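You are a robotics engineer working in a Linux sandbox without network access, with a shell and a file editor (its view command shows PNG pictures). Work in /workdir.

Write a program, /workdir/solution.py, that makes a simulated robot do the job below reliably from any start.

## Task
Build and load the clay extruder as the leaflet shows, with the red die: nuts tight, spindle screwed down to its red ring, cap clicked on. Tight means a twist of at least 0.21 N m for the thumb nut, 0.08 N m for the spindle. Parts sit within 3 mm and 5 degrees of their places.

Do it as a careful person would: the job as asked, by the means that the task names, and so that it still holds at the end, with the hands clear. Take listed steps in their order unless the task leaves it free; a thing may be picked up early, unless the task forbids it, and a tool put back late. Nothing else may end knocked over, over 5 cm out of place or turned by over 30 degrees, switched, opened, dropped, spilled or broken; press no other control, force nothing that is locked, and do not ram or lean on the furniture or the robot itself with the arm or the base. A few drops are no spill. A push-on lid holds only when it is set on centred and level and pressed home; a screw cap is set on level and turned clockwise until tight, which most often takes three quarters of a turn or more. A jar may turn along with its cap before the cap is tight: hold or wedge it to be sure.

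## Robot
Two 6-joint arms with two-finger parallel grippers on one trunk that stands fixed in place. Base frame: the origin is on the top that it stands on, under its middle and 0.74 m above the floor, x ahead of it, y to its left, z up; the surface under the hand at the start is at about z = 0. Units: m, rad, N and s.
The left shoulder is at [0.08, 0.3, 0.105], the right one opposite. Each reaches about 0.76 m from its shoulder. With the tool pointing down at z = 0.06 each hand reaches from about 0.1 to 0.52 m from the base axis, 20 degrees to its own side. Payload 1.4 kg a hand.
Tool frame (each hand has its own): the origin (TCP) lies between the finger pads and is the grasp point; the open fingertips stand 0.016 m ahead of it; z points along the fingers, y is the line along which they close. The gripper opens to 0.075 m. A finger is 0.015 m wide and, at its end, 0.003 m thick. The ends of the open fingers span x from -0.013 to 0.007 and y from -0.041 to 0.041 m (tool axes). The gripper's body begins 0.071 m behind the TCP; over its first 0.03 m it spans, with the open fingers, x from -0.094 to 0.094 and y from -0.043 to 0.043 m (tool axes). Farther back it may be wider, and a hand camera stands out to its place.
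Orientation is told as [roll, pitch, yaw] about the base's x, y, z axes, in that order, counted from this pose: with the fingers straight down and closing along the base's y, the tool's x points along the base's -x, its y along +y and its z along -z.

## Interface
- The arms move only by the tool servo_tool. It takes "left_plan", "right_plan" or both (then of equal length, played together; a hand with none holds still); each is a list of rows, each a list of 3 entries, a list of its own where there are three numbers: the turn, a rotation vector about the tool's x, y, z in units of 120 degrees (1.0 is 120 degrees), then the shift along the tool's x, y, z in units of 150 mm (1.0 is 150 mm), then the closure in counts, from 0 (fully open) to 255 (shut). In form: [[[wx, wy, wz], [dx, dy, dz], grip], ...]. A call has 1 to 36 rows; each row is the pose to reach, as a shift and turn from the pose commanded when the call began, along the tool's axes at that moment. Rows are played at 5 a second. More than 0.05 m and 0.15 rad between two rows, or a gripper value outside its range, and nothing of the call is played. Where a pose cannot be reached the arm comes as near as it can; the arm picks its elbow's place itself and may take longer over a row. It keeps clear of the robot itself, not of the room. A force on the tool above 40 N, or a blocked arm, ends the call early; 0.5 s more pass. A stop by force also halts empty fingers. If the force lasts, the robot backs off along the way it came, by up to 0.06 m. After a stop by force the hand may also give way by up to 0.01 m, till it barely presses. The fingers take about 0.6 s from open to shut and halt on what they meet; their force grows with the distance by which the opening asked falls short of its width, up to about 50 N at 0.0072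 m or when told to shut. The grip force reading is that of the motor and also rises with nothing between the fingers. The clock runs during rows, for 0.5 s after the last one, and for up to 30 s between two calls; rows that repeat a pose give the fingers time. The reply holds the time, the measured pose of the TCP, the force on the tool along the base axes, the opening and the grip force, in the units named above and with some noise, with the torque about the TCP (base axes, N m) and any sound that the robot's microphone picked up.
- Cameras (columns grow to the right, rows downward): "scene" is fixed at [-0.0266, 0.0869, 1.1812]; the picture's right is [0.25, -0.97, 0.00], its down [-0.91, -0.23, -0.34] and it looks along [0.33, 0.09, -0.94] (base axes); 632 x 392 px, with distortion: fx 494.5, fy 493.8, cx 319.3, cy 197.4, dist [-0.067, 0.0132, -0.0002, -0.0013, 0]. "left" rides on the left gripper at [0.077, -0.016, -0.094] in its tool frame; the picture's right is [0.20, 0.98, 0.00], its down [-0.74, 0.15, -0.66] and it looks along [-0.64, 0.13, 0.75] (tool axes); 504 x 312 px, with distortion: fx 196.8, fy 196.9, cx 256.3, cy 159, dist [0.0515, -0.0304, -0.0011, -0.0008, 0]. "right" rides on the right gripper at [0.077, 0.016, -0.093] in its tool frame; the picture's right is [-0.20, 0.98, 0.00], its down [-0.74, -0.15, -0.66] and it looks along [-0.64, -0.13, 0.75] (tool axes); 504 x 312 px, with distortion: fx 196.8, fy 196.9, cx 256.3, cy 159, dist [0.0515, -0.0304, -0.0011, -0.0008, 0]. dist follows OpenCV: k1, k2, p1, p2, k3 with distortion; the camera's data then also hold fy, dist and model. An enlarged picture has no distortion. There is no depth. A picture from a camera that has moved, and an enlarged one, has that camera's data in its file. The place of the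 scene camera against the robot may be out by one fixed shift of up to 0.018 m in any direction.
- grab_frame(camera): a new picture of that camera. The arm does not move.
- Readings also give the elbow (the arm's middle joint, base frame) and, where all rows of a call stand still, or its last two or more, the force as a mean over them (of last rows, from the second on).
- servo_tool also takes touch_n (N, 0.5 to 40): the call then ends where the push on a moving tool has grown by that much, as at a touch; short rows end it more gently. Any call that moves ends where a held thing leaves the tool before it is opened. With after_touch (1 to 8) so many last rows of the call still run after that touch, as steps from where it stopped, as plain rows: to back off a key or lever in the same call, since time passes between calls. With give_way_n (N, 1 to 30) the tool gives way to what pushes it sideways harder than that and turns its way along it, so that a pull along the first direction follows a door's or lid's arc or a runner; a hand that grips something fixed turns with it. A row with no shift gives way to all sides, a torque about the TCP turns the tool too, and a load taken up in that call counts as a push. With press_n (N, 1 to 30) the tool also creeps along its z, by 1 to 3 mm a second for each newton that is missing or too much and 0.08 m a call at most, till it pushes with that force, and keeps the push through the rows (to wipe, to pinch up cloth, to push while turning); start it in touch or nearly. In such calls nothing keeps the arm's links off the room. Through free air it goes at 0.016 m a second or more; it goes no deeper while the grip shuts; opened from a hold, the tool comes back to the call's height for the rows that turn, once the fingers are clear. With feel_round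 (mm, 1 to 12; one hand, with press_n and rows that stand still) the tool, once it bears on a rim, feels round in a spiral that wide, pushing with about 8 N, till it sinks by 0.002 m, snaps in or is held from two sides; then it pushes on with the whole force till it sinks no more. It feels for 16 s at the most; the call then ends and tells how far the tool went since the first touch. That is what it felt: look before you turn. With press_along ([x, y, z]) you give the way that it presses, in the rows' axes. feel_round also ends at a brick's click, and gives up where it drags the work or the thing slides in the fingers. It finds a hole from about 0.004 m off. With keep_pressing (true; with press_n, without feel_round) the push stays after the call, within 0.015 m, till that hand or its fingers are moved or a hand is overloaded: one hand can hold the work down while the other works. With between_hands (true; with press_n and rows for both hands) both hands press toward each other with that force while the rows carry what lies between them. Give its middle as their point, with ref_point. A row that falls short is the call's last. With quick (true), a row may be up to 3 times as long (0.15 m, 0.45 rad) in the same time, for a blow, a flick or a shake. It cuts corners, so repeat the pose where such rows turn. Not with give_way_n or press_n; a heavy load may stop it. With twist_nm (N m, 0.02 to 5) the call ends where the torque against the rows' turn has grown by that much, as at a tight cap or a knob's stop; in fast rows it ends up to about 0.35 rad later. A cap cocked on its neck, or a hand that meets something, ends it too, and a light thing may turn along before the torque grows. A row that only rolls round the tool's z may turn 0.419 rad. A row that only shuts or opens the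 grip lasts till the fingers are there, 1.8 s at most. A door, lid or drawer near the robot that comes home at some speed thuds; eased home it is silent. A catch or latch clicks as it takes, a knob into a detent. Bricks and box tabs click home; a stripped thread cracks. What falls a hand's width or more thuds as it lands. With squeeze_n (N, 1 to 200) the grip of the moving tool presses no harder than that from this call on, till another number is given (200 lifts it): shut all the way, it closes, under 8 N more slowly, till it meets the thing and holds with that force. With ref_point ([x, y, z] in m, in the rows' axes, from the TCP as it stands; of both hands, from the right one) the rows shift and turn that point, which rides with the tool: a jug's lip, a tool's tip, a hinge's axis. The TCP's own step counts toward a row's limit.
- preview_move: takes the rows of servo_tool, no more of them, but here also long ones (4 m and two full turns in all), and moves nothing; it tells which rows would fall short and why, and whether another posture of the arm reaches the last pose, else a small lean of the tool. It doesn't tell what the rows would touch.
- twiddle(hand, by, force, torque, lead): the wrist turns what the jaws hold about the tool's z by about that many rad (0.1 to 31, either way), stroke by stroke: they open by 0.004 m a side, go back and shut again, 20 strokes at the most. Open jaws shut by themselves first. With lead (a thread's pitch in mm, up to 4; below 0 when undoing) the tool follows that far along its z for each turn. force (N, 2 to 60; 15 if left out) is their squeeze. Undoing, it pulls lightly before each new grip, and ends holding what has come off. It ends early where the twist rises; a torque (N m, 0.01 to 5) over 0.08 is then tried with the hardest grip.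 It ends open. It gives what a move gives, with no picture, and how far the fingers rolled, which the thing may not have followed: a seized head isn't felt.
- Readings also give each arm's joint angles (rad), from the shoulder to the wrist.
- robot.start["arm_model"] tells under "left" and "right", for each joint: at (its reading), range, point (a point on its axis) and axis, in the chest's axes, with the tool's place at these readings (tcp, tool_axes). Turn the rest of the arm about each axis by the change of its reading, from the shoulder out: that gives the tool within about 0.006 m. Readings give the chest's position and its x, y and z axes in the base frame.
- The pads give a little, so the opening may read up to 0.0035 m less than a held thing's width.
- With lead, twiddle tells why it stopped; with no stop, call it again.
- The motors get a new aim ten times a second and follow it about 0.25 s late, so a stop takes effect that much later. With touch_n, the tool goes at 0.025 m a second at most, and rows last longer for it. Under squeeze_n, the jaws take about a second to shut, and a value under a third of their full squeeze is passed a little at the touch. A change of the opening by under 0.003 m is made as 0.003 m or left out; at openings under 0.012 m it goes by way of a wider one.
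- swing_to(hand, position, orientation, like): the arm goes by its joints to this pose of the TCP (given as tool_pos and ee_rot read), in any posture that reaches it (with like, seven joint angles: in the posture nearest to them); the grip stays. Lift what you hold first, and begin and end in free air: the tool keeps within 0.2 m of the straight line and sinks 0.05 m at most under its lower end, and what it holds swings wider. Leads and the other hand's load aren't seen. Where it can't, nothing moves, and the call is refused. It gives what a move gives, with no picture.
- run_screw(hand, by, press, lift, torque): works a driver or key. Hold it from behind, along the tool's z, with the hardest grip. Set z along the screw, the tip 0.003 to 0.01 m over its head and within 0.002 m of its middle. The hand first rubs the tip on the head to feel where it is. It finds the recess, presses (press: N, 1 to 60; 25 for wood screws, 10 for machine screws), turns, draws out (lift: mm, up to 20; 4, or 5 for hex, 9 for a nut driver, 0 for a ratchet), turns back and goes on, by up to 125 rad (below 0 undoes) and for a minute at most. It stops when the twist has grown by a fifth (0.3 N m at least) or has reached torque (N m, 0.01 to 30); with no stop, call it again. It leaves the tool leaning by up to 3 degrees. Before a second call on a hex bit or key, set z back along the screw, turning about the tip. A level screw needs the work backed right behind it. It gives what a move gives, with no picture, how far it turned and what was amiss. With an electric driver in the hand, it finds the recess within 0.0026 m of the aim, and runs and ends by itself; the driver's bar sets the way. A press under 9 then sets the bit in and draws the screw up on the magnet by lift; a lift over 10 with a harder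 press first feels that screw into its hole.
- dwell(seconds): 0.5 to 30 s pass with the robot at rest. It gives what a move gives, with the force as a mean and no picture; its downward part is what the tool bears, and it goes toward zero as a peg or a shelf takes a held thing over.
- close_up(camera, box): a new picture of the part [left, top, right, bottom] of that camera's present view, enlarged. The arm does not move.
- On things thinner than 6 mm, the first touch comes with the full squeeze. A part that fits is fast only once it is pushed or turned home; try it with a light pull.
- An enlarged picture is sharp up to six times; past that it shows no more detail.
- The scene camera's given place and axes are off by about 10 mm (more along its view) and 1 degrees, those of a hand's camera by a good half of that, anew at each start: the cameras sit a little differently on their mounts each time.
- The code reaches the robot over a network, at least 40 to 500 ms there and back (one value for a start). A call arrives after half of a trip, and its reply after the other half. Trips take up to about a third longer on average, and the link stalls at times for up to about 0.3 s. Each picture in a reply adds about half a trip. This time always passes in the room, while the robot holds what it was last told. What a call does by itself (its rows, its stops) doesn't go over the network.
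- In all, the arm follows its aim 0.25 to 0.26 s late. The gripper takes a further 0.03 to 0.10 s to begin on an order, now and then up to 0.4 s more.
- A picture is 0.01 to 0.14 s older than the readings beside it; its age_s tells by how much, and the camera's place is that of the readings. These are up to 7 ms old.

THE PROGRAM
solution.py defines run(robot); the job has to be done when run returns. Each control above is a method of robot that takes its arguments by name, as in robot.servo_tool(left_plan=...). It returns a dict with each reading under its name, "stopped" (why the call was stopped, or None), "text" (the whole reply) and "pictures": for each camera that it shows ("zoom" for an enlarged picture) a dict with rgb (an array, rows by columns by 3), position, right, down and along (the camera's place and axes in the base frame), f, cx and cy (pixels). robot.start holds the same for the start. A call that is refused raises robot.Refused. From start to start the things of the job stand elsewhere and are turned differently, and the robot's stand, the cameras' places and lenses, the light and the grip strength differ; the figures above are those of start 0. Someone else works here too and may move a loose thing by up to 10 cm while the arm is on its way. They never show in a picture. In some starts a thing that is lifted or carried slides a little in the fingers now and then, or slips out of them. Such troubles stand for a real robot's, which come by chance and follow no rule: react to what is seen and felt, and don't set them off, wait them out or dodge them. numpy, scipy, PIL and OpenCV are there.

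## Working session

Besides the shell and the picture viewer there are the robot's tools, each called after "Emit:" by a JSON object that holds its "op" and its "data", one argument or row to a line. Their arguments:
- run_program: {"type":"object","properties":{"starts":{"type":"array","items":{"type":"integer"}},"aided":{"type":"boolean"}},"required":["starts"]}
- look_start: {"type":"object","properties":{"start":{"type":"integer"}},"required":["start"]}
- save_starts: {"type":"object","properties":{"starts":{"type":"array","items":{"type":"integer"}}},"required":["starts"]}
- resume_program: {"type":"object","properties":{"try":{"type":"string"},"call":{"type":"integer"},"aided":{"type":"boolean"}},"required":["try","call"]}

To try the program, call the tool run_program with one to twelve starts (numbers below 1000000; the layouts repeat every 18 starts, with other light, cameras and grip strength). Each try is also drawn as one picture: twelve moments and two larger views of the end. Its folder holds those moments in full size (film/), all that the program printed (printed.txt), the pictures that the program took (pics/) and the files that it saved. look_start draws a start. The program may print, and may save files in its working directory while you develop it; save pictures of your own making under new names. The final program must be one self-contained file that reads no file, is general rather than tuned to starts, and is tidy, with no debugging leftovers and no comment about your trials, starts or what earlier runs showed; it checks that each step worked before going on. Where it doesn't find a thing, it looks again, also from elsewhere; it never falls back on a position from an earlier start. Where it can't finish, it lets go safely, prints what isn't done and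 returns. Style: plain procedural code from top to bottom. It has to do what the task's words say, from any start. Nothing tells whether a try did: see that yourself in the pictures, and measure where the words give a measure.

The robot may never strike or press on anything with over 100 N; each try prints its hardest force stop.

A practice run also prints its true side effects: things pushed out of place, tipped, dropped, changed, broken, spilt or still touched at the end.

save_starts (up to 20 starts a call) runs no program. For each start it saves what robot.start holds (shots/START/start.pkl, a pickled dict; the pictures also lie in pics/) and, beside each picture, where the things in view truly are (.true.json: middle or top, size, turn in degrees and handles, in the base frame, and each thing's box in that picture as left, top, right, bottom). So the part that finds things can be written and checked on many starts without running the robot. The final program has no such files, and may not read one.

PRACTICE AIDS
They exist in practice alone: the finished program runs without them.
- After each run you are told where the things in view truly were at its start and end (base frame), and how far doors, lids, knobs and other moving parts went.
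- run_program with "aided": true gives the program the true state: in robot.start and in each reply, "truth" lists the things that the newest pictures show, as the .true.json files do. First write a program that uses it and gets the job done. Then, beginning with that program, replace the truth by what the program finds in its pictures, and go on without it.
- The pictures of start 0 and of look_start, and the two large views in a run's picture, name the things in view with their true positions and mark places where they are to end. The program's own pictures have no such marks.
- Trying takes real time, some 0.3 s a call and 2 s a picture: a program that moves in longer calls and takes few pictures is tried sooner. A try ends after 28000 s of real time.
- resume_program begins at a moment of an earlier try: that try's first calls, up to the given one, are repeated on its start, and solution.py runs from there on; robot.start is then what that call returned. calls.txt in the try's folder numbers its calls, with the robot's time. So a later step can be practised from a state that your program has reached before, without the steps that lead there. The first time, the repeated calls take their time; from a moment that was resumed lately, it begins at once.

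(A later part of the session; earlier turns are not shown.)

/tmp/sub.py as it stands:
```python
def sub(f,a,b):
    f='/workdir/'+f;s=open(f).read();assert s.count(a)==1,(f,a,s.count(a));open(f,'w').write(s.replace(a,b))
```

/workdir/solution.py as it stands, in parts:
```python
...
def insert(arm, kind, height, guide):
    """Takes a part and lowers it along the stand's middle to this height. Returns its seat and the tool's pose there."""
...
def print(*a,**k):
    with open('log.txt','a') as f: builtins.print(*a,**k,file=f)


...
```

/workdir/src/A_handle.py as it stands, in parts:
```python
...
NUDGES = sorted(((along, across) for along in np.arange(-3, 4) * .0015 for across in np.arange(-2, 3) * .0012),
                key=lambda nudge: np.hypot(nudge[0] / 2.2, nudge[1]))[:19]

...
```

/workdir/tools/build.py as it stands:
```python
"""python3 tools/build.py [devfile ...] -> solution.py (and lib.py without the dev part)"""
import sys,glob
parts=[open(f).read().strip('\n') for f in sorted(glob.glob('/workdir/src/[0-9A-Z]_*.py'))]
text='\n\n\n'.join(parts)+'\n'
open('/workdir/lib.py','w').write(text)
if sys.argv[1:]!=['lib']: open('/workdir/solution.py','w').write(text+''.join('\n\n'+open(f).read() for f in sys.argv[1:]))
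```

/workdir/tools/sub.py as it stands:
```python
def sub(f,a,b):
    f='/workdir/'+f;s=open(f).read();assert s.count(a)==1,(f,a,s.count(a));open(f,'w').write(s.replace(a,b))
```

Emit:
{"op": "run_program", "data": {
  "starts": [132,133,134,135,136,137,138,139,140,141,142,143],
  "aided": true
}}

```text
start 132: the program ran to its end; ended at 425 s after 268 calls; force stops 0; side effects: none; picture: runs/094_start132/film.png
truly, at the start (base frame, m): strap die middle [0.099, 0.466, 0.008], turned 156.0 degrees; extruder barrel middle [0.491, 0.329, 0.043], turned 177.0 degrees; clay slug middle [0.394, 0.632, 0.015], turned -59.0 degrees; clay slug middle [0.488, 0.572, 0.015], turned 80.0 degrees; piston middle [0.433, 0.501, 0.018], turned -159.0 degrees; crosshead middle [0.104, 0.117, 0.007], turned 132.0 degrees; wing handle middle [0.217, 0.324, 0.009], turned 25.0 degrees; thumb nut middle [0.468, 0.189, 0.008], turned -18.0 degrees; thumb nut middle [0.282, 0.038, 0.008], turned -96.0 degrees; spindle middle [0.502, 0.058, 0.013], turned -73.0 degrees; lock cap middle [0.173, 0.217, 0.009], turned 27.0 degrees; coil die middle [0.265, 0.61, 0.008], turned -70.0 degrees; long ware board middle [0.48, -0.2, 0.006], turned -88.0 degrees; star die middle [0.255, 0.43, 0.008], turned -70.0 degrees; bagged clay middle [0.45, 0.85, 0.043], turned -94.0 degrees; spindle block middle [0.425, 0.1, 0.017], turned -90.0 degrees
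truly, at the end (base frame, m): strap die middle [0.36, 0.3, 0.06], turned 89.0 degrees; extruder barrel middle [0.359, 0.3, 0.105], turned 178.0 degrees; clay slug middle [0.36, 0.3, 0.113], turned -100.0 degrees; clay slug middle [0.361, 0.301, 0.083], turned 42.0 degrees; piston middle [0.433, 0.501, 0.018], turned -159.0 degrees; crosshead middle [0.104, 0.117, 0.007], turned 132.0 degrees; wing handle middle [0.217, 0.324, 0.009], turned 25.0 degrees; thumb nut middle [0.468, 0.189, 0.008], turned -18.0 degrees; thumb nut middle [0.282, 0.038, 0.008], turned -96.0 degrees; spindle middle [0.502, 0.058, 0.013], turned -73.0 degrees; lock cap middle [0.173, 0.217, 0.009], turned 27.0 degrees; star die middle [0.255, 0.43, 0.008], turned -70.0 degrees; coil die middle [0.265, 0.61, 0.008], turned -70.0 degrees

start 133: the program ran to its end; ended at 624 s after 382 calls; force stops 0; side effects: none; picture: runs/094_start133/film.png
truly, at the start (base frame, m): strap die middle [0.232, 0.298, 0.008], turned -24.0 degrees; extruder barrel middle [0.149, 0.429, 0.043], turned 46.0 degrees; clay slug middle [0.473, 0.282, 0.015], turned -59.0 degrees; clay slug middle [0.362, 0.603, 0.015], turned -4.0 degrees; piston middle [0.463, 0.561, 0.018], turned 74.0 degrees; crosshead middle [0.158, 0.078, 0.007], turned -6.0 degrees; wing handle middle [0.207, 0.179, 0.009], turned -36.0 degrees; thumb nut middle [0.464, 0.361, 0.008], turned 102.0 degrees; thumb nut middle [0.311, 0.169, 0.008], turned 78.0 degrees; spindle middle [0.524, 0.174, 0.013], turned 5.0 degrees; lock cap middle [0.274, 0.073, 0.009], turned 115.0 degrees; long ware board middle [0.48, -0.2, 0.006], turned -88.0 degrees; star die middle [0.255, 0.43, 0.008], turned -70.0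 degrees; spindle block middle [0.425, 0.1, 0.017], turned -90.0 degrees; leaflet middle [0.636, 0.525, 0.133], turned -89.0 degrees; coil die middle [0.265, 0.61, 0.008], turned -70.0 degrees
truly, at the end (base frame, m): strap die middle [0.36, 0.3, 0.06], turned 91.0 degrees; extruder barrel middle [0.36, 0.299, 0.105], turned -12.0 degrees; clay slug middle [0.361, 0.3, 0.113], turned -89.0 degrees; clay slug middle [0.358, 0.299, 0.083], turned -49.0 degrees; piston middle [0.463, 0.561, 0.018], turned 74.0 degrees; crosshead middle [0.158, 0.078, 0.007], turned -6.0 degrees; wing handle middle [0.207, 0.179, 0.009], turned -36.0 degrees; thumb nut middle [0.464, 0.361, 0.008], turned 102.0 degrees; thumb nut middle [0.311, 0.169, 0.008], turned 78.0 degrees; spindle middle [0.524, 0.174, 0.013], turned 5.0 degrees; lock cap middle [0.274, 0.073, 0.009], turned 115.0 degrees; star die middle [0.255, 0.43, 0.008], turned -70.0 degrees; coil die middle [0.265, 0.61, 0.008], turned -70.0 degrees

start 134: the program ran to its end; ended at 383 s after 250 calls; force stops 0; side effects: none; picture: runs/094_start134/film.png
truly, at the start (base frame, m): strap die middle [0.366, 0.607, 0.008], turned -117.0 degrees; extruder barrel middle [0.493, 0.566, 0.043], turned -167.0 degrees; clay slug middle [0.293, 0.481, 0.015], turned 83.0 degrees; clay slug middle [0.437, 0.286, 0.015], turned 17.0 degrees; piston middle [0.438, 0.392, 0.018], turned -81.0 degrees; crosshead middle [0.506, 0.175, 0.007], turned 50.0 degrees; wing handle middle [0.204, 0.23, 0.009], turned 149.0 degrees; thumb nut middle [0.508, 0.281, 0.008], turned -8.0 degrees; thumb nut middle [0.277, -0.058, 0.008], turned -113.0 degrees; spindle middle [0.408, 0.131, 0.012], turned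 -73.0 degrees; lock cap middle [0.213, 0.149, 0.009], turned -32.0 degrees; coil die middle [0.265, 0.56, 0.008], turned -70.0 degrees; long ware board middle [0.48, -0.25, 0.006], turned -88.0 degrees; star die middle [0.255, 0.38, 0.008], turned -70.0 degrees; bagged clay middle [0.45, 0.8, 0.043], turned -94.0 degrees; spindle block middle [0.425, 0.05, 0.017], turned -90.0 degrees
truly, at the end (base frame, m): strap die middle [0.36, 0.25, 0.06], turned 91.0 degrees; extruder barrel middle [0.361, 0.251, 0.105], turned 163.0 degrees; clay slug middle [0.361, 0.252, 0.113], turned 26.0 degrees; clay slug middle [0.362, 0.249, 0.083], turned -62.0 degrees; piston middle [0.438, 0.392, 0.018], turned -81.0 degrees; crosshead middle [0.506, 0.175, 0.007], turned 50.0 degrees; wing handle middle [0.204, 0.23, 0.009], turned 149.0 degrees; thumb nut middle [0.508, 0.281, 0.008], turned -8.0 degrees; thumb nut middle [0.277, -0.058, 0.008], turned -113.0 degrees; spindle middle [0.408, 0.131, 0.012], turned -73.0 degrees; lock cap middle [0.213, 0.149, 0.009], turned -32.0 degrees; coil die middle [0.265, 0.56, 0.008], turned -70.0 degrees; star die middle [0.255, 0.38, 0.008], turned -70.0 degrees

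start 135: the program ran to its end; ended at 443 s after 272 calls; force stops 0; side effects: none; picture: runs/094_start135/film.png
truly, at the start (base frame, m): strap die middle [0.128, -0.181, 0.008], turned -101.0 degrees; extruder barrel middle [0.46, -0.029, 0.043], turned -121.0 degrees; clay slug middle [0.387, -0.328, 0.015], turned -174.0 degrees; clay slug middle [0.483, -0.123, 0.015], turned 48.0 degrees; piston middle [0.492, 0.104, 0.018], turned 69.0 degrees; crosshead middle [0.243, -0.415, 0.007], turned -177.0 degrees; wing handle middle [0.25, -0.334, 0.009], turned -173.0 degrees; thumb nut middle [0.306, -0.519, 0.008], turned 103.0 degrees; thumb nut middle [0.194, -0.527, 0.008], turned -15.0 degrees; spindle middle [0.535, -0.468, 0.012], turned 82.0 degrees; lock cap middle [0.462, -0.245, 0.009], turned 155.0 degrees; bagged clay middle [0.45, 0.35, 0.043], turned -94.0 degrees; coil die middle [0.265, 0.11, 0.008], turned -70.0 degrees; spindle block middle [0.425, -0.4, 0.017], turned -90.0 degrees; leaflet middle [0.649, 0.008, 0.133], turned -88.0 degrees; long ware board middle [0.48, -0.7, 0.006], turned -88.0 degrees
truly, at the end (base frame, m): strap die middle [0.36, -0.201, 0.06], turned -90.0 degrees; extruder barrel middle [0.359, -0.2, 0.105], turned -149.0 degrees; clay slug middle [0.358, -0.2, 0.113], turned 64.0 degrees; piston middle [0.492, 0.104, 0.018], turned 69.0 degrees; crosshead middle [0.243, -0.415, 0.007], turned -177.0 degrees; wing handle middle [0.25, -0.334, 0.009], turned -173.0 degrees; thumb nut middle [0.306, -0.519, 0.008], turned 103.0 degrees; thumb nut middle [0.194, -0.527, 0.008], turned -15.0 degrees; spindle middle [0.535, -0.468, 0.012], turned 82.0 degrees; lock cap middle [0.462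, -0.245, 0.009], turned 155.0 degrees; spindle block middle [0.425, -0.4, 0.017], turned -90.0 degrees

start 136: the program ran to its end; ended at 420 s after 277 calls; force stops 0; side effects: none; picture: runs/094_start136/film.png
truly, at the start (base frame, m): strap die middle [0.427, 0.037, 0.008], turned -159.0 degrees; extruder barrel middle [0.166, -0.13, 0.043], turned 178.0 degrees; clay slug middle [0.508, -0.246, 0.015], turned 98.0 degrees; clay slug middle [0.489, -0.065, 0.015], turned -128.0 degrees; piston middle [0.351, 0.129, 0.018], turned 11.0 degrees; crosshead middle [0.17, -0.511, 0.007], turned 109.0 degrees; wing handle middle [0.197, -0.241, 0.009], turned 7.0 degrees; thumb nut middle [0.349, -0.545, 0.008], turned -34.0 degrees; thumb nut middle [0.328, -0.388, 0.008], turned -54.0 degrees; spindle middle [0.234, -0.353, 0.012], turned -60.0 degrees; lock cap middle [0.278, -0.522, 0.009], turned 124.0 degrees; bagged clay middle [0.45, 0.35, 0.043], turned -94.0 degrees; spindle block middle [0.425, -0.4, 0.017], turned -90.0 degrees; coil die middle [0.265, 0.11, 0.008], turned -70.0 degrees; star die middle [0.255, -0.07, 0.008], turned -70.0 degrees; leaflet middle [0.652, 0.021, 0.133], turned -93.0 degrees
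truly, at the end (base frame, m): strap die middle [0.36, -0.201, 0.06], turned -91.0 degrees; extruder barrel middle [0.359, -0.201, 0.105], turned 134.0 degrees; clay slug middle [0.359, -0.201, 0.113], turned 88.0 degrees; piston middle [0.351, 0.129, 0.018], turned 11.0 degrees; wing handle middle [0.197, -0.241, 0.009], turned 7.0 degrees; thumb nut middle [0.349, -0.545, 0.008], turned -34.0 degrees; thumb nut middle [0.328, -0.388, 0.008], turned -54.0 degrees; spindle middle [0.234, -0.353, 0.012], turned -60.0 degrees; lock cap middle [0.278, -0.522, 0.009], turned 124.0 degrees; spindle block middle [0.425, -0.4, 0.017], turned -90.0 degrees

start 137: the program ran to its end; ended at 471 s after 312 calls; force stops 0; side effects: none; picture: runs/094_start137/film.png
truly, at the start (base frame, m): strap die middle [0.397, 0.634, 0.008], turned 106.0 degrees; extruder barrel middle [0.451, 0.451, 0.043], turned 35.0 degrees; clay slug middle [0.358, 0.188, 0.015], turned -84.0 degrees; clay slug middle [0.144, 0.447, 0.015], turned -115.0 degrees; piston middle [0.446, 0.344, 0.018], turned 48.0 degrees; crosshead middle [0.525, 0.215, 0.007], turned -164.0 degrees; wing handle middle [0.268, 0.262, 0.009], turned -116.0 degrees; thumb nut middle [0.338, 0.125, 0.008], turned -62.0 degrees; thumb nut middle [0.239, 0.126, 0.008], turned -156.0 degrees; spindle middle [0.09, 0.077, 0.012], turned 126.0 degrees; lock cap middle [0.415, 0.169, 0.009], turned -12.0 degrees; long ware board middle [0.48, -0.2, 0.006], turned -88.0 degrees; spindle block middle [0.425, 0.1, 0.017], turned -90.0 degrees; star die middle [0.255, 0.43, 0.008], turned -70.0 degrees; leaflet middle [0.634, 0.529, 0.133], turned -97.0 degrees; coil die middle [0.265, 0.61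, 0.008], turned -70.0 degrees
truly, at the end (base frame, m): strap die middle [0.36, 0.3, 0.06], turned 90.0 degrees; extruder barrel middle [0.359, 0.299, 0.105], turned 20.0 degrees; clay slug middle [0.359, 0.3, 0.083], turned -145.0 degrees; clay slug middle [0.36, 0.3, 0.113], turned 155.0 degrees; piston middle [0.446, 0.344, 0.018], turned 48.0 degrees; crosshead middle [0.525, 0.215, 0.007], turned -164.0 degrees; wing handle middle [0.268, 0.262, 0.009], turned -116.0 degrees; thumb nut middle [0.338, 0.125, 0.008], turned -62.0 degrees; thumb nut middle [0.239, 0.126, 0.008], turned -156.0 degrees; spindle middle [0.09, 0.077, 0.012], turned 126.0 degrees; lock cap middle [0.415, 0.169, 0.009], turned -12.0 degrees; star die middle [0.255, 0.43, 0.008], turned -70.0 degrees

start 138: the program ran to its end; ended at 413 s after 266 calls; force stops 0; side effects: none; picture: runs/094_start138/film.png
truly, at the start (base frame, m): strap die middle [0.483, -0.017, 0.008], turned 48.0 degrees; extruder barrel middle [0.484, -0.222, 0.043], turned 3.0 degrees; clay slug middle [0.147, -0.166, 0.015], turned -173.0 degrees; clay slug middle [0.378, 0.034, 0.015], turned -164.0 degrees; piston middle [0.458, 0.12, 0.018], turned 149.0 degrees; crosshead middle [0.319, -0.527, 0.007], turned 155.0 degrees; wing handle middle [0.175, 0.039, 0.009], turned 176.0 degrees; thumb nut middle [0.316, -0.358, 0.008], turned 152.0 degrees; thumb nut middle [0.171, -0.427, 0.008], turned 63.0 degrees; spindle middle [0.201, -0.301, 0.012], turned -112.0 degrees; lock cap middle [0.222, -0.43, 0.009], turned 137.0 degrees; bagged clay middle [0.45, 0.35, 0.043], turned -94.0 degrees; coil die middle [0.265, 0.11, 0.008], turned -70.0 degrees; spindle block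 middle [0.425, -0.4, 0.017], turned -90.0 degrees; long ware board middle [0.48, -0.7, 0.006], turned -88.0 degrees; leaflet middle [0.656, -0.023, 0.133], turned -92.0 degrees
truly, at the end (base frame, m): strap die middle [0.36, -0.2, 0.06], turned -89.0 degrees; extruder barrel middle [0.36, -0.2, 0.105], turned 3.0 degrees; clay slug middle [0.361, -0.199, 0.113], turned 175.0 degrees; clay slug middle [0.359, -0.202, 0.083], turned 161.0 degrees; piston middle [0.458, 0.12, 0.018], turned 149.0 degrees; crosshead middle [0.319, -0.527, 0.007], turned 155.0 degrees; wing handle middle [0.175, 0.039, 0.009], turned 176.0 degrees; thumb nut middle [0.316, -0.358, 0.008], turned 152.0 degrees; thumb nut middle [0.171, -0.427, 0.008], turned 63.0 degrees; spindle middle [0.201, -0.301, 0.012], turned -112.0 degrees; lock cap middle [0.222, -0.43, 0.009], turned 137.0 degrees; spindle block middle [0.425, -0.4, 0.017], turned -90.0 degrees

start 139: the program ran to its end; ended at 418 s after 281 calls; force stops 0; side effects: none; picture: runs/094_start139/film.png
truly, at the start (base frame, m): strap die middle [0.241, 0.348, 0.008], turned -4.0 degrees; extruder barrel middle [0.394, 0.666, 0.043], turned -133.0 degrees; clay slug middle [0.38, 0.538, 0.015], turned 82.0 degrees; clay slug middle [0.48, 0.632, 0.015], turned 43.0 degrees; piston middle [0.456, 0.398, 0.018], turned 176.0 degrees; crosshead middle [0.255, 0.127, 0.007], turned -85.0 degrees; wing handle middle [0.118, 0.48, 0.009], turned -70.0 degrees; thumb nut middle [0.178, 0.063, 0.008], turned -169.0 degrees; thumb nut middle [0.333, 0.139, 0.008], turned 141.0 degrees; spindle middle [0.188, 0.282, 0.013], turned 177.0 degrees; lock cap middle [0.168, 0.175, 0.009], turned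 130.0 degrees; coil die middle [0.265, 0.61, 0.008], turned -70.0 degrees; long ware board middle [0.48, -0.2, 0.006], turned -88.0 degrees; star die middle [0.255, 0.43, 0.008], turned -70.0 degrees; bagged clay middle [0.45, 0.85, 0.043], turned -94.0 degrees; spindle block middle [0.425, 0.1, 0.017], turned -90.0 degrees
truly, at the end (base frame, m): strap die middle [0.361, 0.3, 0.06], turned -89.0 degrees; extruder barrel middle [0.361, 0.301, 0.105], turned -177.0 degrees; clay slug middle [0.361, 0.3, 0.113], turned 2.0 degrees; piston middle [0.456, 0.398, 0.018], turned 176.0 degrees; crosshead middle [0.255, 0.127, 0.007], turned -85.0 degrees; wing handle middle [0.118, 0.48, 0.009], turned -70.0 degrees; thumb nut middle [0.178, 0.063, 0.008], turned -169.0 degrees; thumb nut middle [0.333, 0.139, 0.008], turned 141.0 degrees; spindle middle [0.188, 0.282, 0.013], turned 177.0 degrees; lock cap middle [0.168, 0.175, 0.009], turned 130.0 degrees; star die middle [0.255, 0.43, 0.008], turned -70.0 degrees; coil die middle [0.265, 0.61, 0.008], turned -70.0 degrees

start 140: the program ran to its end; ended at 435 s after 272 calls; force stops 0; side effects: none; picture: runs/094_start140/film.png
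truly, at the start (base frame, m): strap die middle [0.107, 0.486, 0.008], turned 138.0 degrees; extruder barrel middle [0.448, 0.677, 0.043], turned 93.0 degrees; clay slug middle [0.442, 0.433, 0.015], turned 99.0 degrees; clay slug middle [0.167, 0.4, 0.015], turned 68.0 degrees; piston middle [0.38, 0.533, 0.018], turned -66.0 degrees; crosshead middle [0.52, 0.183, 0.007], turned 68.0 degrees; wing handle middle [0.199, 0.187, 0.009], turned -178.0 degrees; thumb nut middle [0.389, -0.023, 0.008], turned -86.0 degrees; thumb nut middle [0.348, 0.145, 0.008], turned 101.0 degrees; spindle middle [0.308, 0.067, 0.012], turned -148.0 degrees; lock cap middle [0.202, 0.089, 0.009], turned -104.0 degrees; coil die middle [0.265, 0.61, 0.008], turned -70.0 degrees; long ware board middle [0.48, -0.2, 0.006], turned -88.0 degrees; star die middle [0.255, 0.43, 0.008], turned -70.0 degrees; bagged clay middle [0.45, 0.85, 0.043], turned -94.0 degrees; spindle block middle [0.425, 0.1, 0.017], turned -90.0 degrees
truly, at the end (base frame, m): extruder barrel middle [0.359, 0.3, 0.105], turned 49.0 degrees; clay slug middle [0.36, 0.299, 0.113], turned -11.0 degrees; piston middle [0.38, 0.533, 0.018], turned -66.0 degrees; crosshead middle [0.52, 0.183, 0.007], turned 68.0 degrees; wing handle middle [0.199, 0.187, 0.009], turned -178.0 degrees; thumb nut middle [0.389, -0.023, 0.008], turned -86.0 degrees; thumb nut middle [0.348, 0.145, 0.008], turned 101.0 degrees; spindle middle [0.308, 0.067, 0.012], turned -148.0 degrees; lock cap middle [0.202, 0.089, 0.009], turned -104.0 degrees; star die middle [0.255, 0.43, 0.008], turned -70.0 degrees; coil die middle [0.265, 0.61, 0.008], turned -70.0 degrees

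start 141: the program ran to its end; ended at 456 s after 290 calls; force stops 0; side effects: none; picture: runs/094_start141/film.png
truly, at the start (base frame, m): strap die middle [0.363, -0.001, 0.008], turned -88.0 degrees; extruder barrel middle [0.376, 0.085, 0.043], turned 176.0 degrees; clay slug middle [0.148, -0.104, 0.015], turned 0.0 degrees; clay slug middle [0.13, 0.008, 0.015], turned 66.0 degrees; piston middle [0.48, -0.135, 0.018], turned -110.0 degrees; crosshead middle [0.52, -0.318, 0.007], turned 167.0 degrees; wing handle middle [0.216, -0.223, 0.009], turned 107.0 degrees; thumb nut middle [0.268, 0.005, 0.008], turned -78.0 degrees; thumb nut middle [0.513, -0.231, 0.008], turned -116.0 degrees; spindle middle [0.28, -0.458, 0.013], turned 111.0 degrees; lock cap middle [0.205, -0.407, 0.009], turned -134.0 degrees; bagged clay middle [0.45, 0.35, 0.043], turned -94.0 degrees; coil die middle [0.265, 0.11, 0.008], turned -70.0 degrees; spindle block middle [0.425, -0.4, 0.017], turned -90.0 degrees; leaflet middle [0.652, 0.024, 0.133], turned -93.0 degrees; long ware board middle [0.48, -0.7, 0.006], turned -88.0 degrees
truly, at the end (base frame, m): strap die middle [0.36, -0.201, 0.06], turned 91.0 degrees; extruder barrel middle [0.36, -0.2, 0.105], turned 132.0 degrees; clay slug middle [0.36, -0.201, 0.113], turned 2.0 degrees; piston middle [0.48, -0.135, 0.018], turned -110.0 degrees; crosshead middle [0.52, -0.318, 0.007], turned 167.0 degrees; wing handle middle [0.216, -0.223, 0.009], turned 107.0 degrees; thumb nut middle [0.268, 0.005, 0.008], turned -78.0 degrees; thumb nut middle [0.513, -0.231, 0.008], turned -116.0 degrees; spindle middle [0.28, -0.458, 0.013], turned 111.0 degrees; lock cap middle [0.205, -0.407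, 0.009], turned -134.0 degrees; spindle block middle [0.425, -0.4, 0.017], turned -90.0 degrees

start 142: the program ran to its end; ended at 459 s after 261 calls; force stops 0; side effects: none; picture: runs/094_start142/film.png
truly, at the start (base frame, m): strap die middle [0.353, -0.037, 0.008], turned 9.0 degrees; extruder barrel middle [0.461, -0.154, 0.043], turned 165.0 degrees; clay slug middle [0.332, -0.458, 0.015], turned -102.0 degrees; clay slug middle [0.408, 0.035, 0.015], turned 102.0 degrees; piston middle [0.133, -0.186, 0.018], turned 85.0 degrees; crosshead middle [0.292, -0.571, 0.007], turned 22.0 degrees; wing handle middle [0.209, -0.339, 0.009], turned -149.0 degrees; thumb nut middle [0.597, -0.413, 0.008], turned -58.0 degrees; thumb nut middle [0.495, -0.413, 0.008], turned 63.0 degrees; spindle middle [0.176, -0.473, 0.012], turned -167.0 degrees; lock cap middle [0.476, -0.29, 0.009], turned 135.0 degrees; bagged clay middle [0.45, 0.25, 0.043], turned -94.0 degrees; spindle block middle [0.425, -0.5, 0.017], turned -90.0 degrees; coil die middle [0.265, 0.01, 0.008], turned -70.0 degrees; star die middle [0.255, -0.17, 0.008], turned -70.0 degrees; long ware board middle [0.48, -0.8, 0.006], turned -88.0 degrees
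truly, at the end (base frame, m): strap die middle [0.36, -0.3, 0.06], turned -91.0 degrees; extruder barrel middle [0.36, -0.301, 0.105], turned 150.0 degrees; clay slug middle [0.359, -0.3, 0.113], turned -74.0 degrees; clay slug middle [0.359, -0.301, 0.083], turned 58.0 degrees; piston middle [0.133, -0.186, 0.018], turned 85.0 degrees; crosshead middle [0.292, -0.571, 0.007], turned 22.0 degrees; wing handle middle [0.209, -0.339, 0.009], turned -149.0 degrees; thumb nut middle [0.597, -0.413, 0.008], turned -58.0 degrees; thumb nut middle [0.495, -0.413, 0.008], turned 63.0 degrees; spindle middle [0.176, -0.473, 0.012], turned -167.0 degrees; lock cap middle [0.476, -0.29, 0.009], turned 135.0 degrees; spindle block middle [0.425, -0.5, 0.017], turned -90.0 degrees

start 143: the program ran to its end; ended at 403 s after 266 calls; force stops 0; side effects: none; picture: runs/094_start143/film.png
truly, at the start (base frame, m): strap die middle [0.134, 0.418, 0.008], turned -53.0 degrees; extruder barrel middle [0.504, 0.22, 0.043], turned -106.0 degrees; clay slug middle [0.359, 0.462, 0.015], turned -89.0 degrees; clay slug middle [0.434, 0.475, 0.015], turned -86.0 degrees; piston middle [0.445, 0.547, 0.018], turned -118.0 degrees; crosshead middle [0.248, 0.038, 0.007], turned 41.0 degrees; wing handle middle [0.257, 0.213, 0.009], turned 58.0 degrees; thumb nut middle [0.438, 0.01, 0.008], turned -85.0 degrees; thumb nut middle [0.151, 0.226, 0.008], turned -152.0 degrees; spindle middle [0.452, 0.3, 0.014], turned -177.0 degrees; lock cap middle [0.38, 0.001, 0.009], turned 115.0 degrees; coil die middle [0.265, 0.61, 0.008], turned -70.0 degrees; long ware board middle [0.48, -0.2, 0.006], turned -88.0 degrees; star die middle [0.255, 0.43,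 0.008], turned -70.0 degrees; bagged clay middle [0.45, 0.85, 0.043], turned -94.0 degrees; spindle block middle [0.425, 0.1, 0.017], turned -90.0 degrees
truly, at the end (base frame, m): strap die middle [0.36, 0.299, 0.06], turned -88.0 degrees; extruder barrel middle [0.359, 0.299, 0.105], turned -107.0 degrees; clay slug middle [0.36, 0.298, 0.083], turned -124.0 degrees; clay slug middle [0.358, 0.3, 0.113], turned -113.0 degrees; piston middle [0.445, 0.547, 0.018], turned -118.0 degrees; crosshead middle [0.248, 0.038, 0.007], turned 41.0 degrees; wing handle middle [0.257, 0.213, 0.009], turned 58.0 degrees; thumb nut middle [0.438, 0.01, 0.008], turned -85.0 degrees; thumb nut middle [0.151, 0.226, 0.008], turned -152.0 degrees; spindle middle [0.452, 0.3, 0.014], turned -177.0 degrees; lock cap middle [0.38, 0.001, 0.009], turned 115.0 degrees; star die middle [0.255, 0.43, 0.008], turned -70.0 degrees; coil die middle [0.265, 0.61, 0.008], turned -70.0 degrees
```

```bash
cd /workdir; for d in runs/094*; do echo $d; grep "peek\|Setback\|Error" $d/log.txt | tail -n +2 | cut -c1-150; done
```

```text
runs/094_start132
  peek load_slug    die(0 1 60 y91) slu(1 2 83) bar(-1 1 105) slu(0 1 113)
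  peek centre_slugs die(0 0 60 y89) slu(1 1 83) bar(-1 0 105) slu(0 0 113)
runs/094_start133
  peek load_slug    die(0 0 60 y90) slu(-1 -1 83) bar(0 -1 105) slu(2 0 113)
  peek centre_slugs die(0 0 60 y91) slu(-2 -1 83) bar(0 -1 105) slu(1 0 113)
runs/094_start134
  peek load_slug    die(1 0 60 y90) slu(2 -1 83) bar(0 0 105) slu(1 3 113)
  peek centre_slugs die(0 0 60 y91) slu(2 -1 83) bar(1 1 105) slu(1 2 113)
runs/094_start135
  peek load_slug    die(0 1 60 y-91) slu(2 1 83) bar(0 1 105) slu(-2 1 113)
  peek centre_slugs die(0 -1 60 y-90) slu(1 0 83) bar(-1 0 105) slu(-2 0 113)
runs/094_start136
  peek load_slug    die(-1 0 60 y-91) slu(-1 2 83) bar(0 0 105) slu(-1 0 113)
  peek centre_slugs die(0 -1 60 y-91) slu(-1 1 83) bar(-1 -1 105) slu(-1 -1 113)
runs/094_start137
  peek load_slug    die(0 0 60 y90) slu(-2 0 83) bar(0 0 105) slu(0 1 113)
  peek centre_slugs die(0 0 60 y90) slu(-1 0 83) bar(-1 -1 105) slu(0 0 113)
runs/094_start138
  peek load_slug    die(0 -1 60 y-90) slu(-2 -3 83) bar(0 -1 105) slu(0 -1 113)
  peek centre_slugs die(0 0 60 y-89) slu(-1 -2 83) bar(0 0 105) slu(1 1 113)
runs/094_start139
  peek load_slug    die(0 1 60 y-90) slu(-2 1 83) bar(0 1 105) slu(0 1 113)
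  peek centre_slugs die(1 0 60 y-89) slu(-1 0 83) bar(1 1 105) slu(1 0 113)
runs/094_start140
  peek load_slug    die(-1 0 60 y91) slu(1 0 83) bar(-1 0 105) slu(0 -1 113)
  peek centre_slugs die(0 0 60 y92) slu(1 0 83) bar(-1 0 105) slu(0 -1 113)
runs/094_start141
  peek load_slug    die(0 -1 60 y90) slu(0 2 83) bar(0 -1 105) slu(1 0 113)
  peek centre_slugs die(0 -1 60 y91) slu(0 1 83) bar(0 0 105) slu(0 -1 113)
runs/094_start142
  peek load_slug    die(0 -1 60 y-91) slu(-1 -1 83) bar(0 -1 105) slu(-2 0 113)
  peek centre_slugs die(0 0 60 y-91) slu(-1 -1 83) bar(0 -1 105) slu(-1 0 113)
runs/094_start143
  peek load_slug    die(0 0 60 y-90) slu(0 -3 83) bar(0 0 105) slu(-2 -1 113)
  peek centre_slugs die(0 -1 60 y-88) slu(0 -2 83) bar(-1 -1 105) slu(-2 0 113)
```

```bash
cd /workdir; python3 tools/build.py; grep -A9 "^# fasten_nut" runs/088_start132/log.txt | cut -c1-900; grep -h "lower nut" runs/08[13]_*/log.txt | sed 's/.*lower nut //' | awk '{print $1}' | sort | uniq -c
```

```text
# fasten_nut 545.4
  held 567 nut gap 28.6 fit 0.93/142 [-0.1  0.3 11.1] lean 30.7 side -0.1 yaw -15 [([0.467, 0.189, 0.03], -18.0, 1)]
  grasp 553 nut True lean 30 [481.3 197.4   0. ] at -0 yaw 15  gap 28.6
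  held 577 nut gap 28.6 fit 0.92/142 [-0.   0.3 11. ] lean 30.7 side -0.0 yaw -0 [([0.361, 0.357, 0.217], 34.0, 3)]
  held 578 nut gap 28.6 fit 0.90/137 [-0.1  0.3 11.1] lean 30.8 side -0.0 yaw 0 [([0.357, 0.357, 0.211], 34.0, 1)]
  lower nut n=2 sight [-0.4 -0.4 -0.6] [ 0.5  1.5 11.4] >5 [-0.   2.3  7.9] >3 [-0.1  2.1  7.8] >11 [ 0.4 -0.3 10.8] >5 [ 1.1 -1.6  3.6] >-2 [ 0.3 -0.5 -0.6 -0.1 -0.2 -0.1] [-0.1  0.1  0.2]
112 110! 112 112 112 112 112 112 112 112 112 112 112 112 112 112 112 112 112 91! 80~ 68! 9! [True 0.76 8]   inspect nut [ 0.5 -0.9 -0.2 -0.7  0.5  0. ] 0.85/94 [([0.36, 0.356, 0.189], -8.0, 0), ([0.282, 0.038, 0.008], -96.0, 0)]
  peek fasten_nut   die(0 1 60) slu(0 3 83) bar(-1 1 105) slu(0 -1 113) pis(-1 0 146)
# fasten_nut 948.1
  held 968 nut gap 28.8 fit 0.91/136 [ 0.4  0.2 11.4] lean 30.5 side -0.6 yaw 45 [([0.36, 0.356, 0.189], -8.0, 0)]
  grasp 956 nut True lean 30 [298.  45.   0.] at -0 yaw -45  gap 28.8
  held 976 nut gap 28.8 fit 0.84/126 [ 0.1  0.2 11.8] lean 30.1 side -0.5 yaw -0 [([0.36, 0.356, 0.189], -8.0, 0)]
  held 978 nut gap 28.8 fit 0.86/127 [ 0.3  0.2 11.5] lean 30.3 side -0.6 yaw -0 [([0.36, 0.356, 0.189], -8.0, 0)]
  lower nut n=6 sight [-1.1 -1.  -1. ] [ 0.9  1.1 10. ] >5 [0.9 1.8 7.8] >3 [0.9 1.9 7.8] >11 [-0.5 -0.4 11.8] >5 [-0.7  0.6  7.7] >3 [-0.7  0.5  7.6] >11 [ 1.4  2.3 10.6] >5 [0.7 2.6 7.6] >3 [1.  2.3 7.6] >11 [ 1.8 -0.1 10.3] >5 [ 1.4 -0.2  7.5] >-2 [1.  0.  7.4] >-4 [1.2 0.5 7.3] >11 [-0.   1.3 11.5] >5 [-0.7  2.3  7.4] >-2 [-1.2  2.3  7.2] >-4 [-0.7  2.6  7.3] >11 [ 1.7 -1.  13.2] >5 [-0.1 -1.1  1.9] >-2 [ 0.2 -1.5 -1.   0.2 -0.6 -0.1] [ 0.7 -0.5  0.9]
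112 112 112 112 112 112 112 112 83! 112 112 93! 112 112 112 112 112 112 113 109 59~ 25! 56~ 54~ [True 0.61 1]   inspect nut [-0.  -2.2 -0.4 -0.3  0.6 -0. ] 0.90/101 [([0.36, 0.356, 0.189], -7.0, 0), ([0.36, 0.244, 0.189], -45.0, 0)]
  peek fasten_nut   die(0 1 60) slu(0 3 83) bar(-1 1 105) slu(0 -1 113) pis(-1 0 146)
# fasten_spindle 1401.8
  not seen block kept
     40 n=1
      4 n=2
      1 n=3
      2 n=4
      1 n=8
```

```bash
cd /workdir; python3 - <<'E'
import sys
sys.path.insert(0,'tools')
from sub import sub
sub('src/A_handle.py','nudge[1]))[:19]','nudge[1]))[:27]')
E
python3 tools/build.py && python3 -c "
import solution,numpy as np;print((np.array(solution.NUDGES[17:])*1e3).round(1).tolist())" && wc -l solution.py && awk 'length>130' solution.py | head; grep -n "def centre_slugs" -A28 solution.py; cp -r src old/src_095; cp solution.py old/solution_095.py
```

```text
[[-4.5, -1.2], [-4.5, 1.2], [4.5, -1.2], [4.5, 1.2], [0.0, -2.4], [0.0, 2.4], [-1.5, -2.4], [-1.5, 2.4], [1.5, -2.4], [1.5, 2.4]]
2071 solution.py
1885:def centre_slugs(arm):
1886-    """The slugs come to rest anywhere in the bore; moved to and fro within its play, the barrel nudges them to the middle."""
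1887-    barrel, gap = seated(arm, 'barrel')[0], .066
1888-    goal = stand_of(arm) @ shift(z=.062) @ grip_pose('barrel', 0, np.radians(40))
1889-    set_gap(arm, gap)
1890-    travel(arm, joints_for(arm, leaned(arm, shift(z=.03) @ goal)))
1891-    plumb(arm, goal, .03, 0)
1892-    settle(arm, goal)
1893-    set_gap(arm, 0, squeeze_n=GRIPS['barrel'][3])
1894-    middle, ends = tool_now(arm), []
1895-    for side in (-1, 1, -1):  # sideways the wrist is soft, so it also aims for a light push at the barrel's foot
1896-        force = np.array([0, 1.5 * side, 1])
1897-        lead = jacobian(joints_now(arm)).T @ np.r_[force, np.cross([0, 0, -.075], force)] / STIFFNESS
1898-        follow(arm, aims_for(arm, [shift(0, .0025 * side) @ middle]) + lead)
1899-        ends.append(tool_now(arm)[1, 3])
1900-    middle[1, 3] = np.mean(ends[1:])
1901-    for share in (0, -1, 1, -.5, 0):
1902-        settle(arm, shift(.0034 * share) @ middle, .0005 + .0013 * abs(share), 3)
1903-    set_gap(arm, gap)
1904-    rise(arm, .02)
1905-    found = inspect(arm, barrel, barrel['pose'])
1906-    if found['score'] > .65 and found['pose'][2, 2] < np.cos(.06):
1907-        raise Setback('the barrel stands cocked')
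1908-
1909-
1910-def seat_piston(arm):
1911-    seat, _ = insert(arm, 'piston', .128, arm['stand'])
1912-    leave(arm)
1913-    if bore_lightness(arm) < .8:
```

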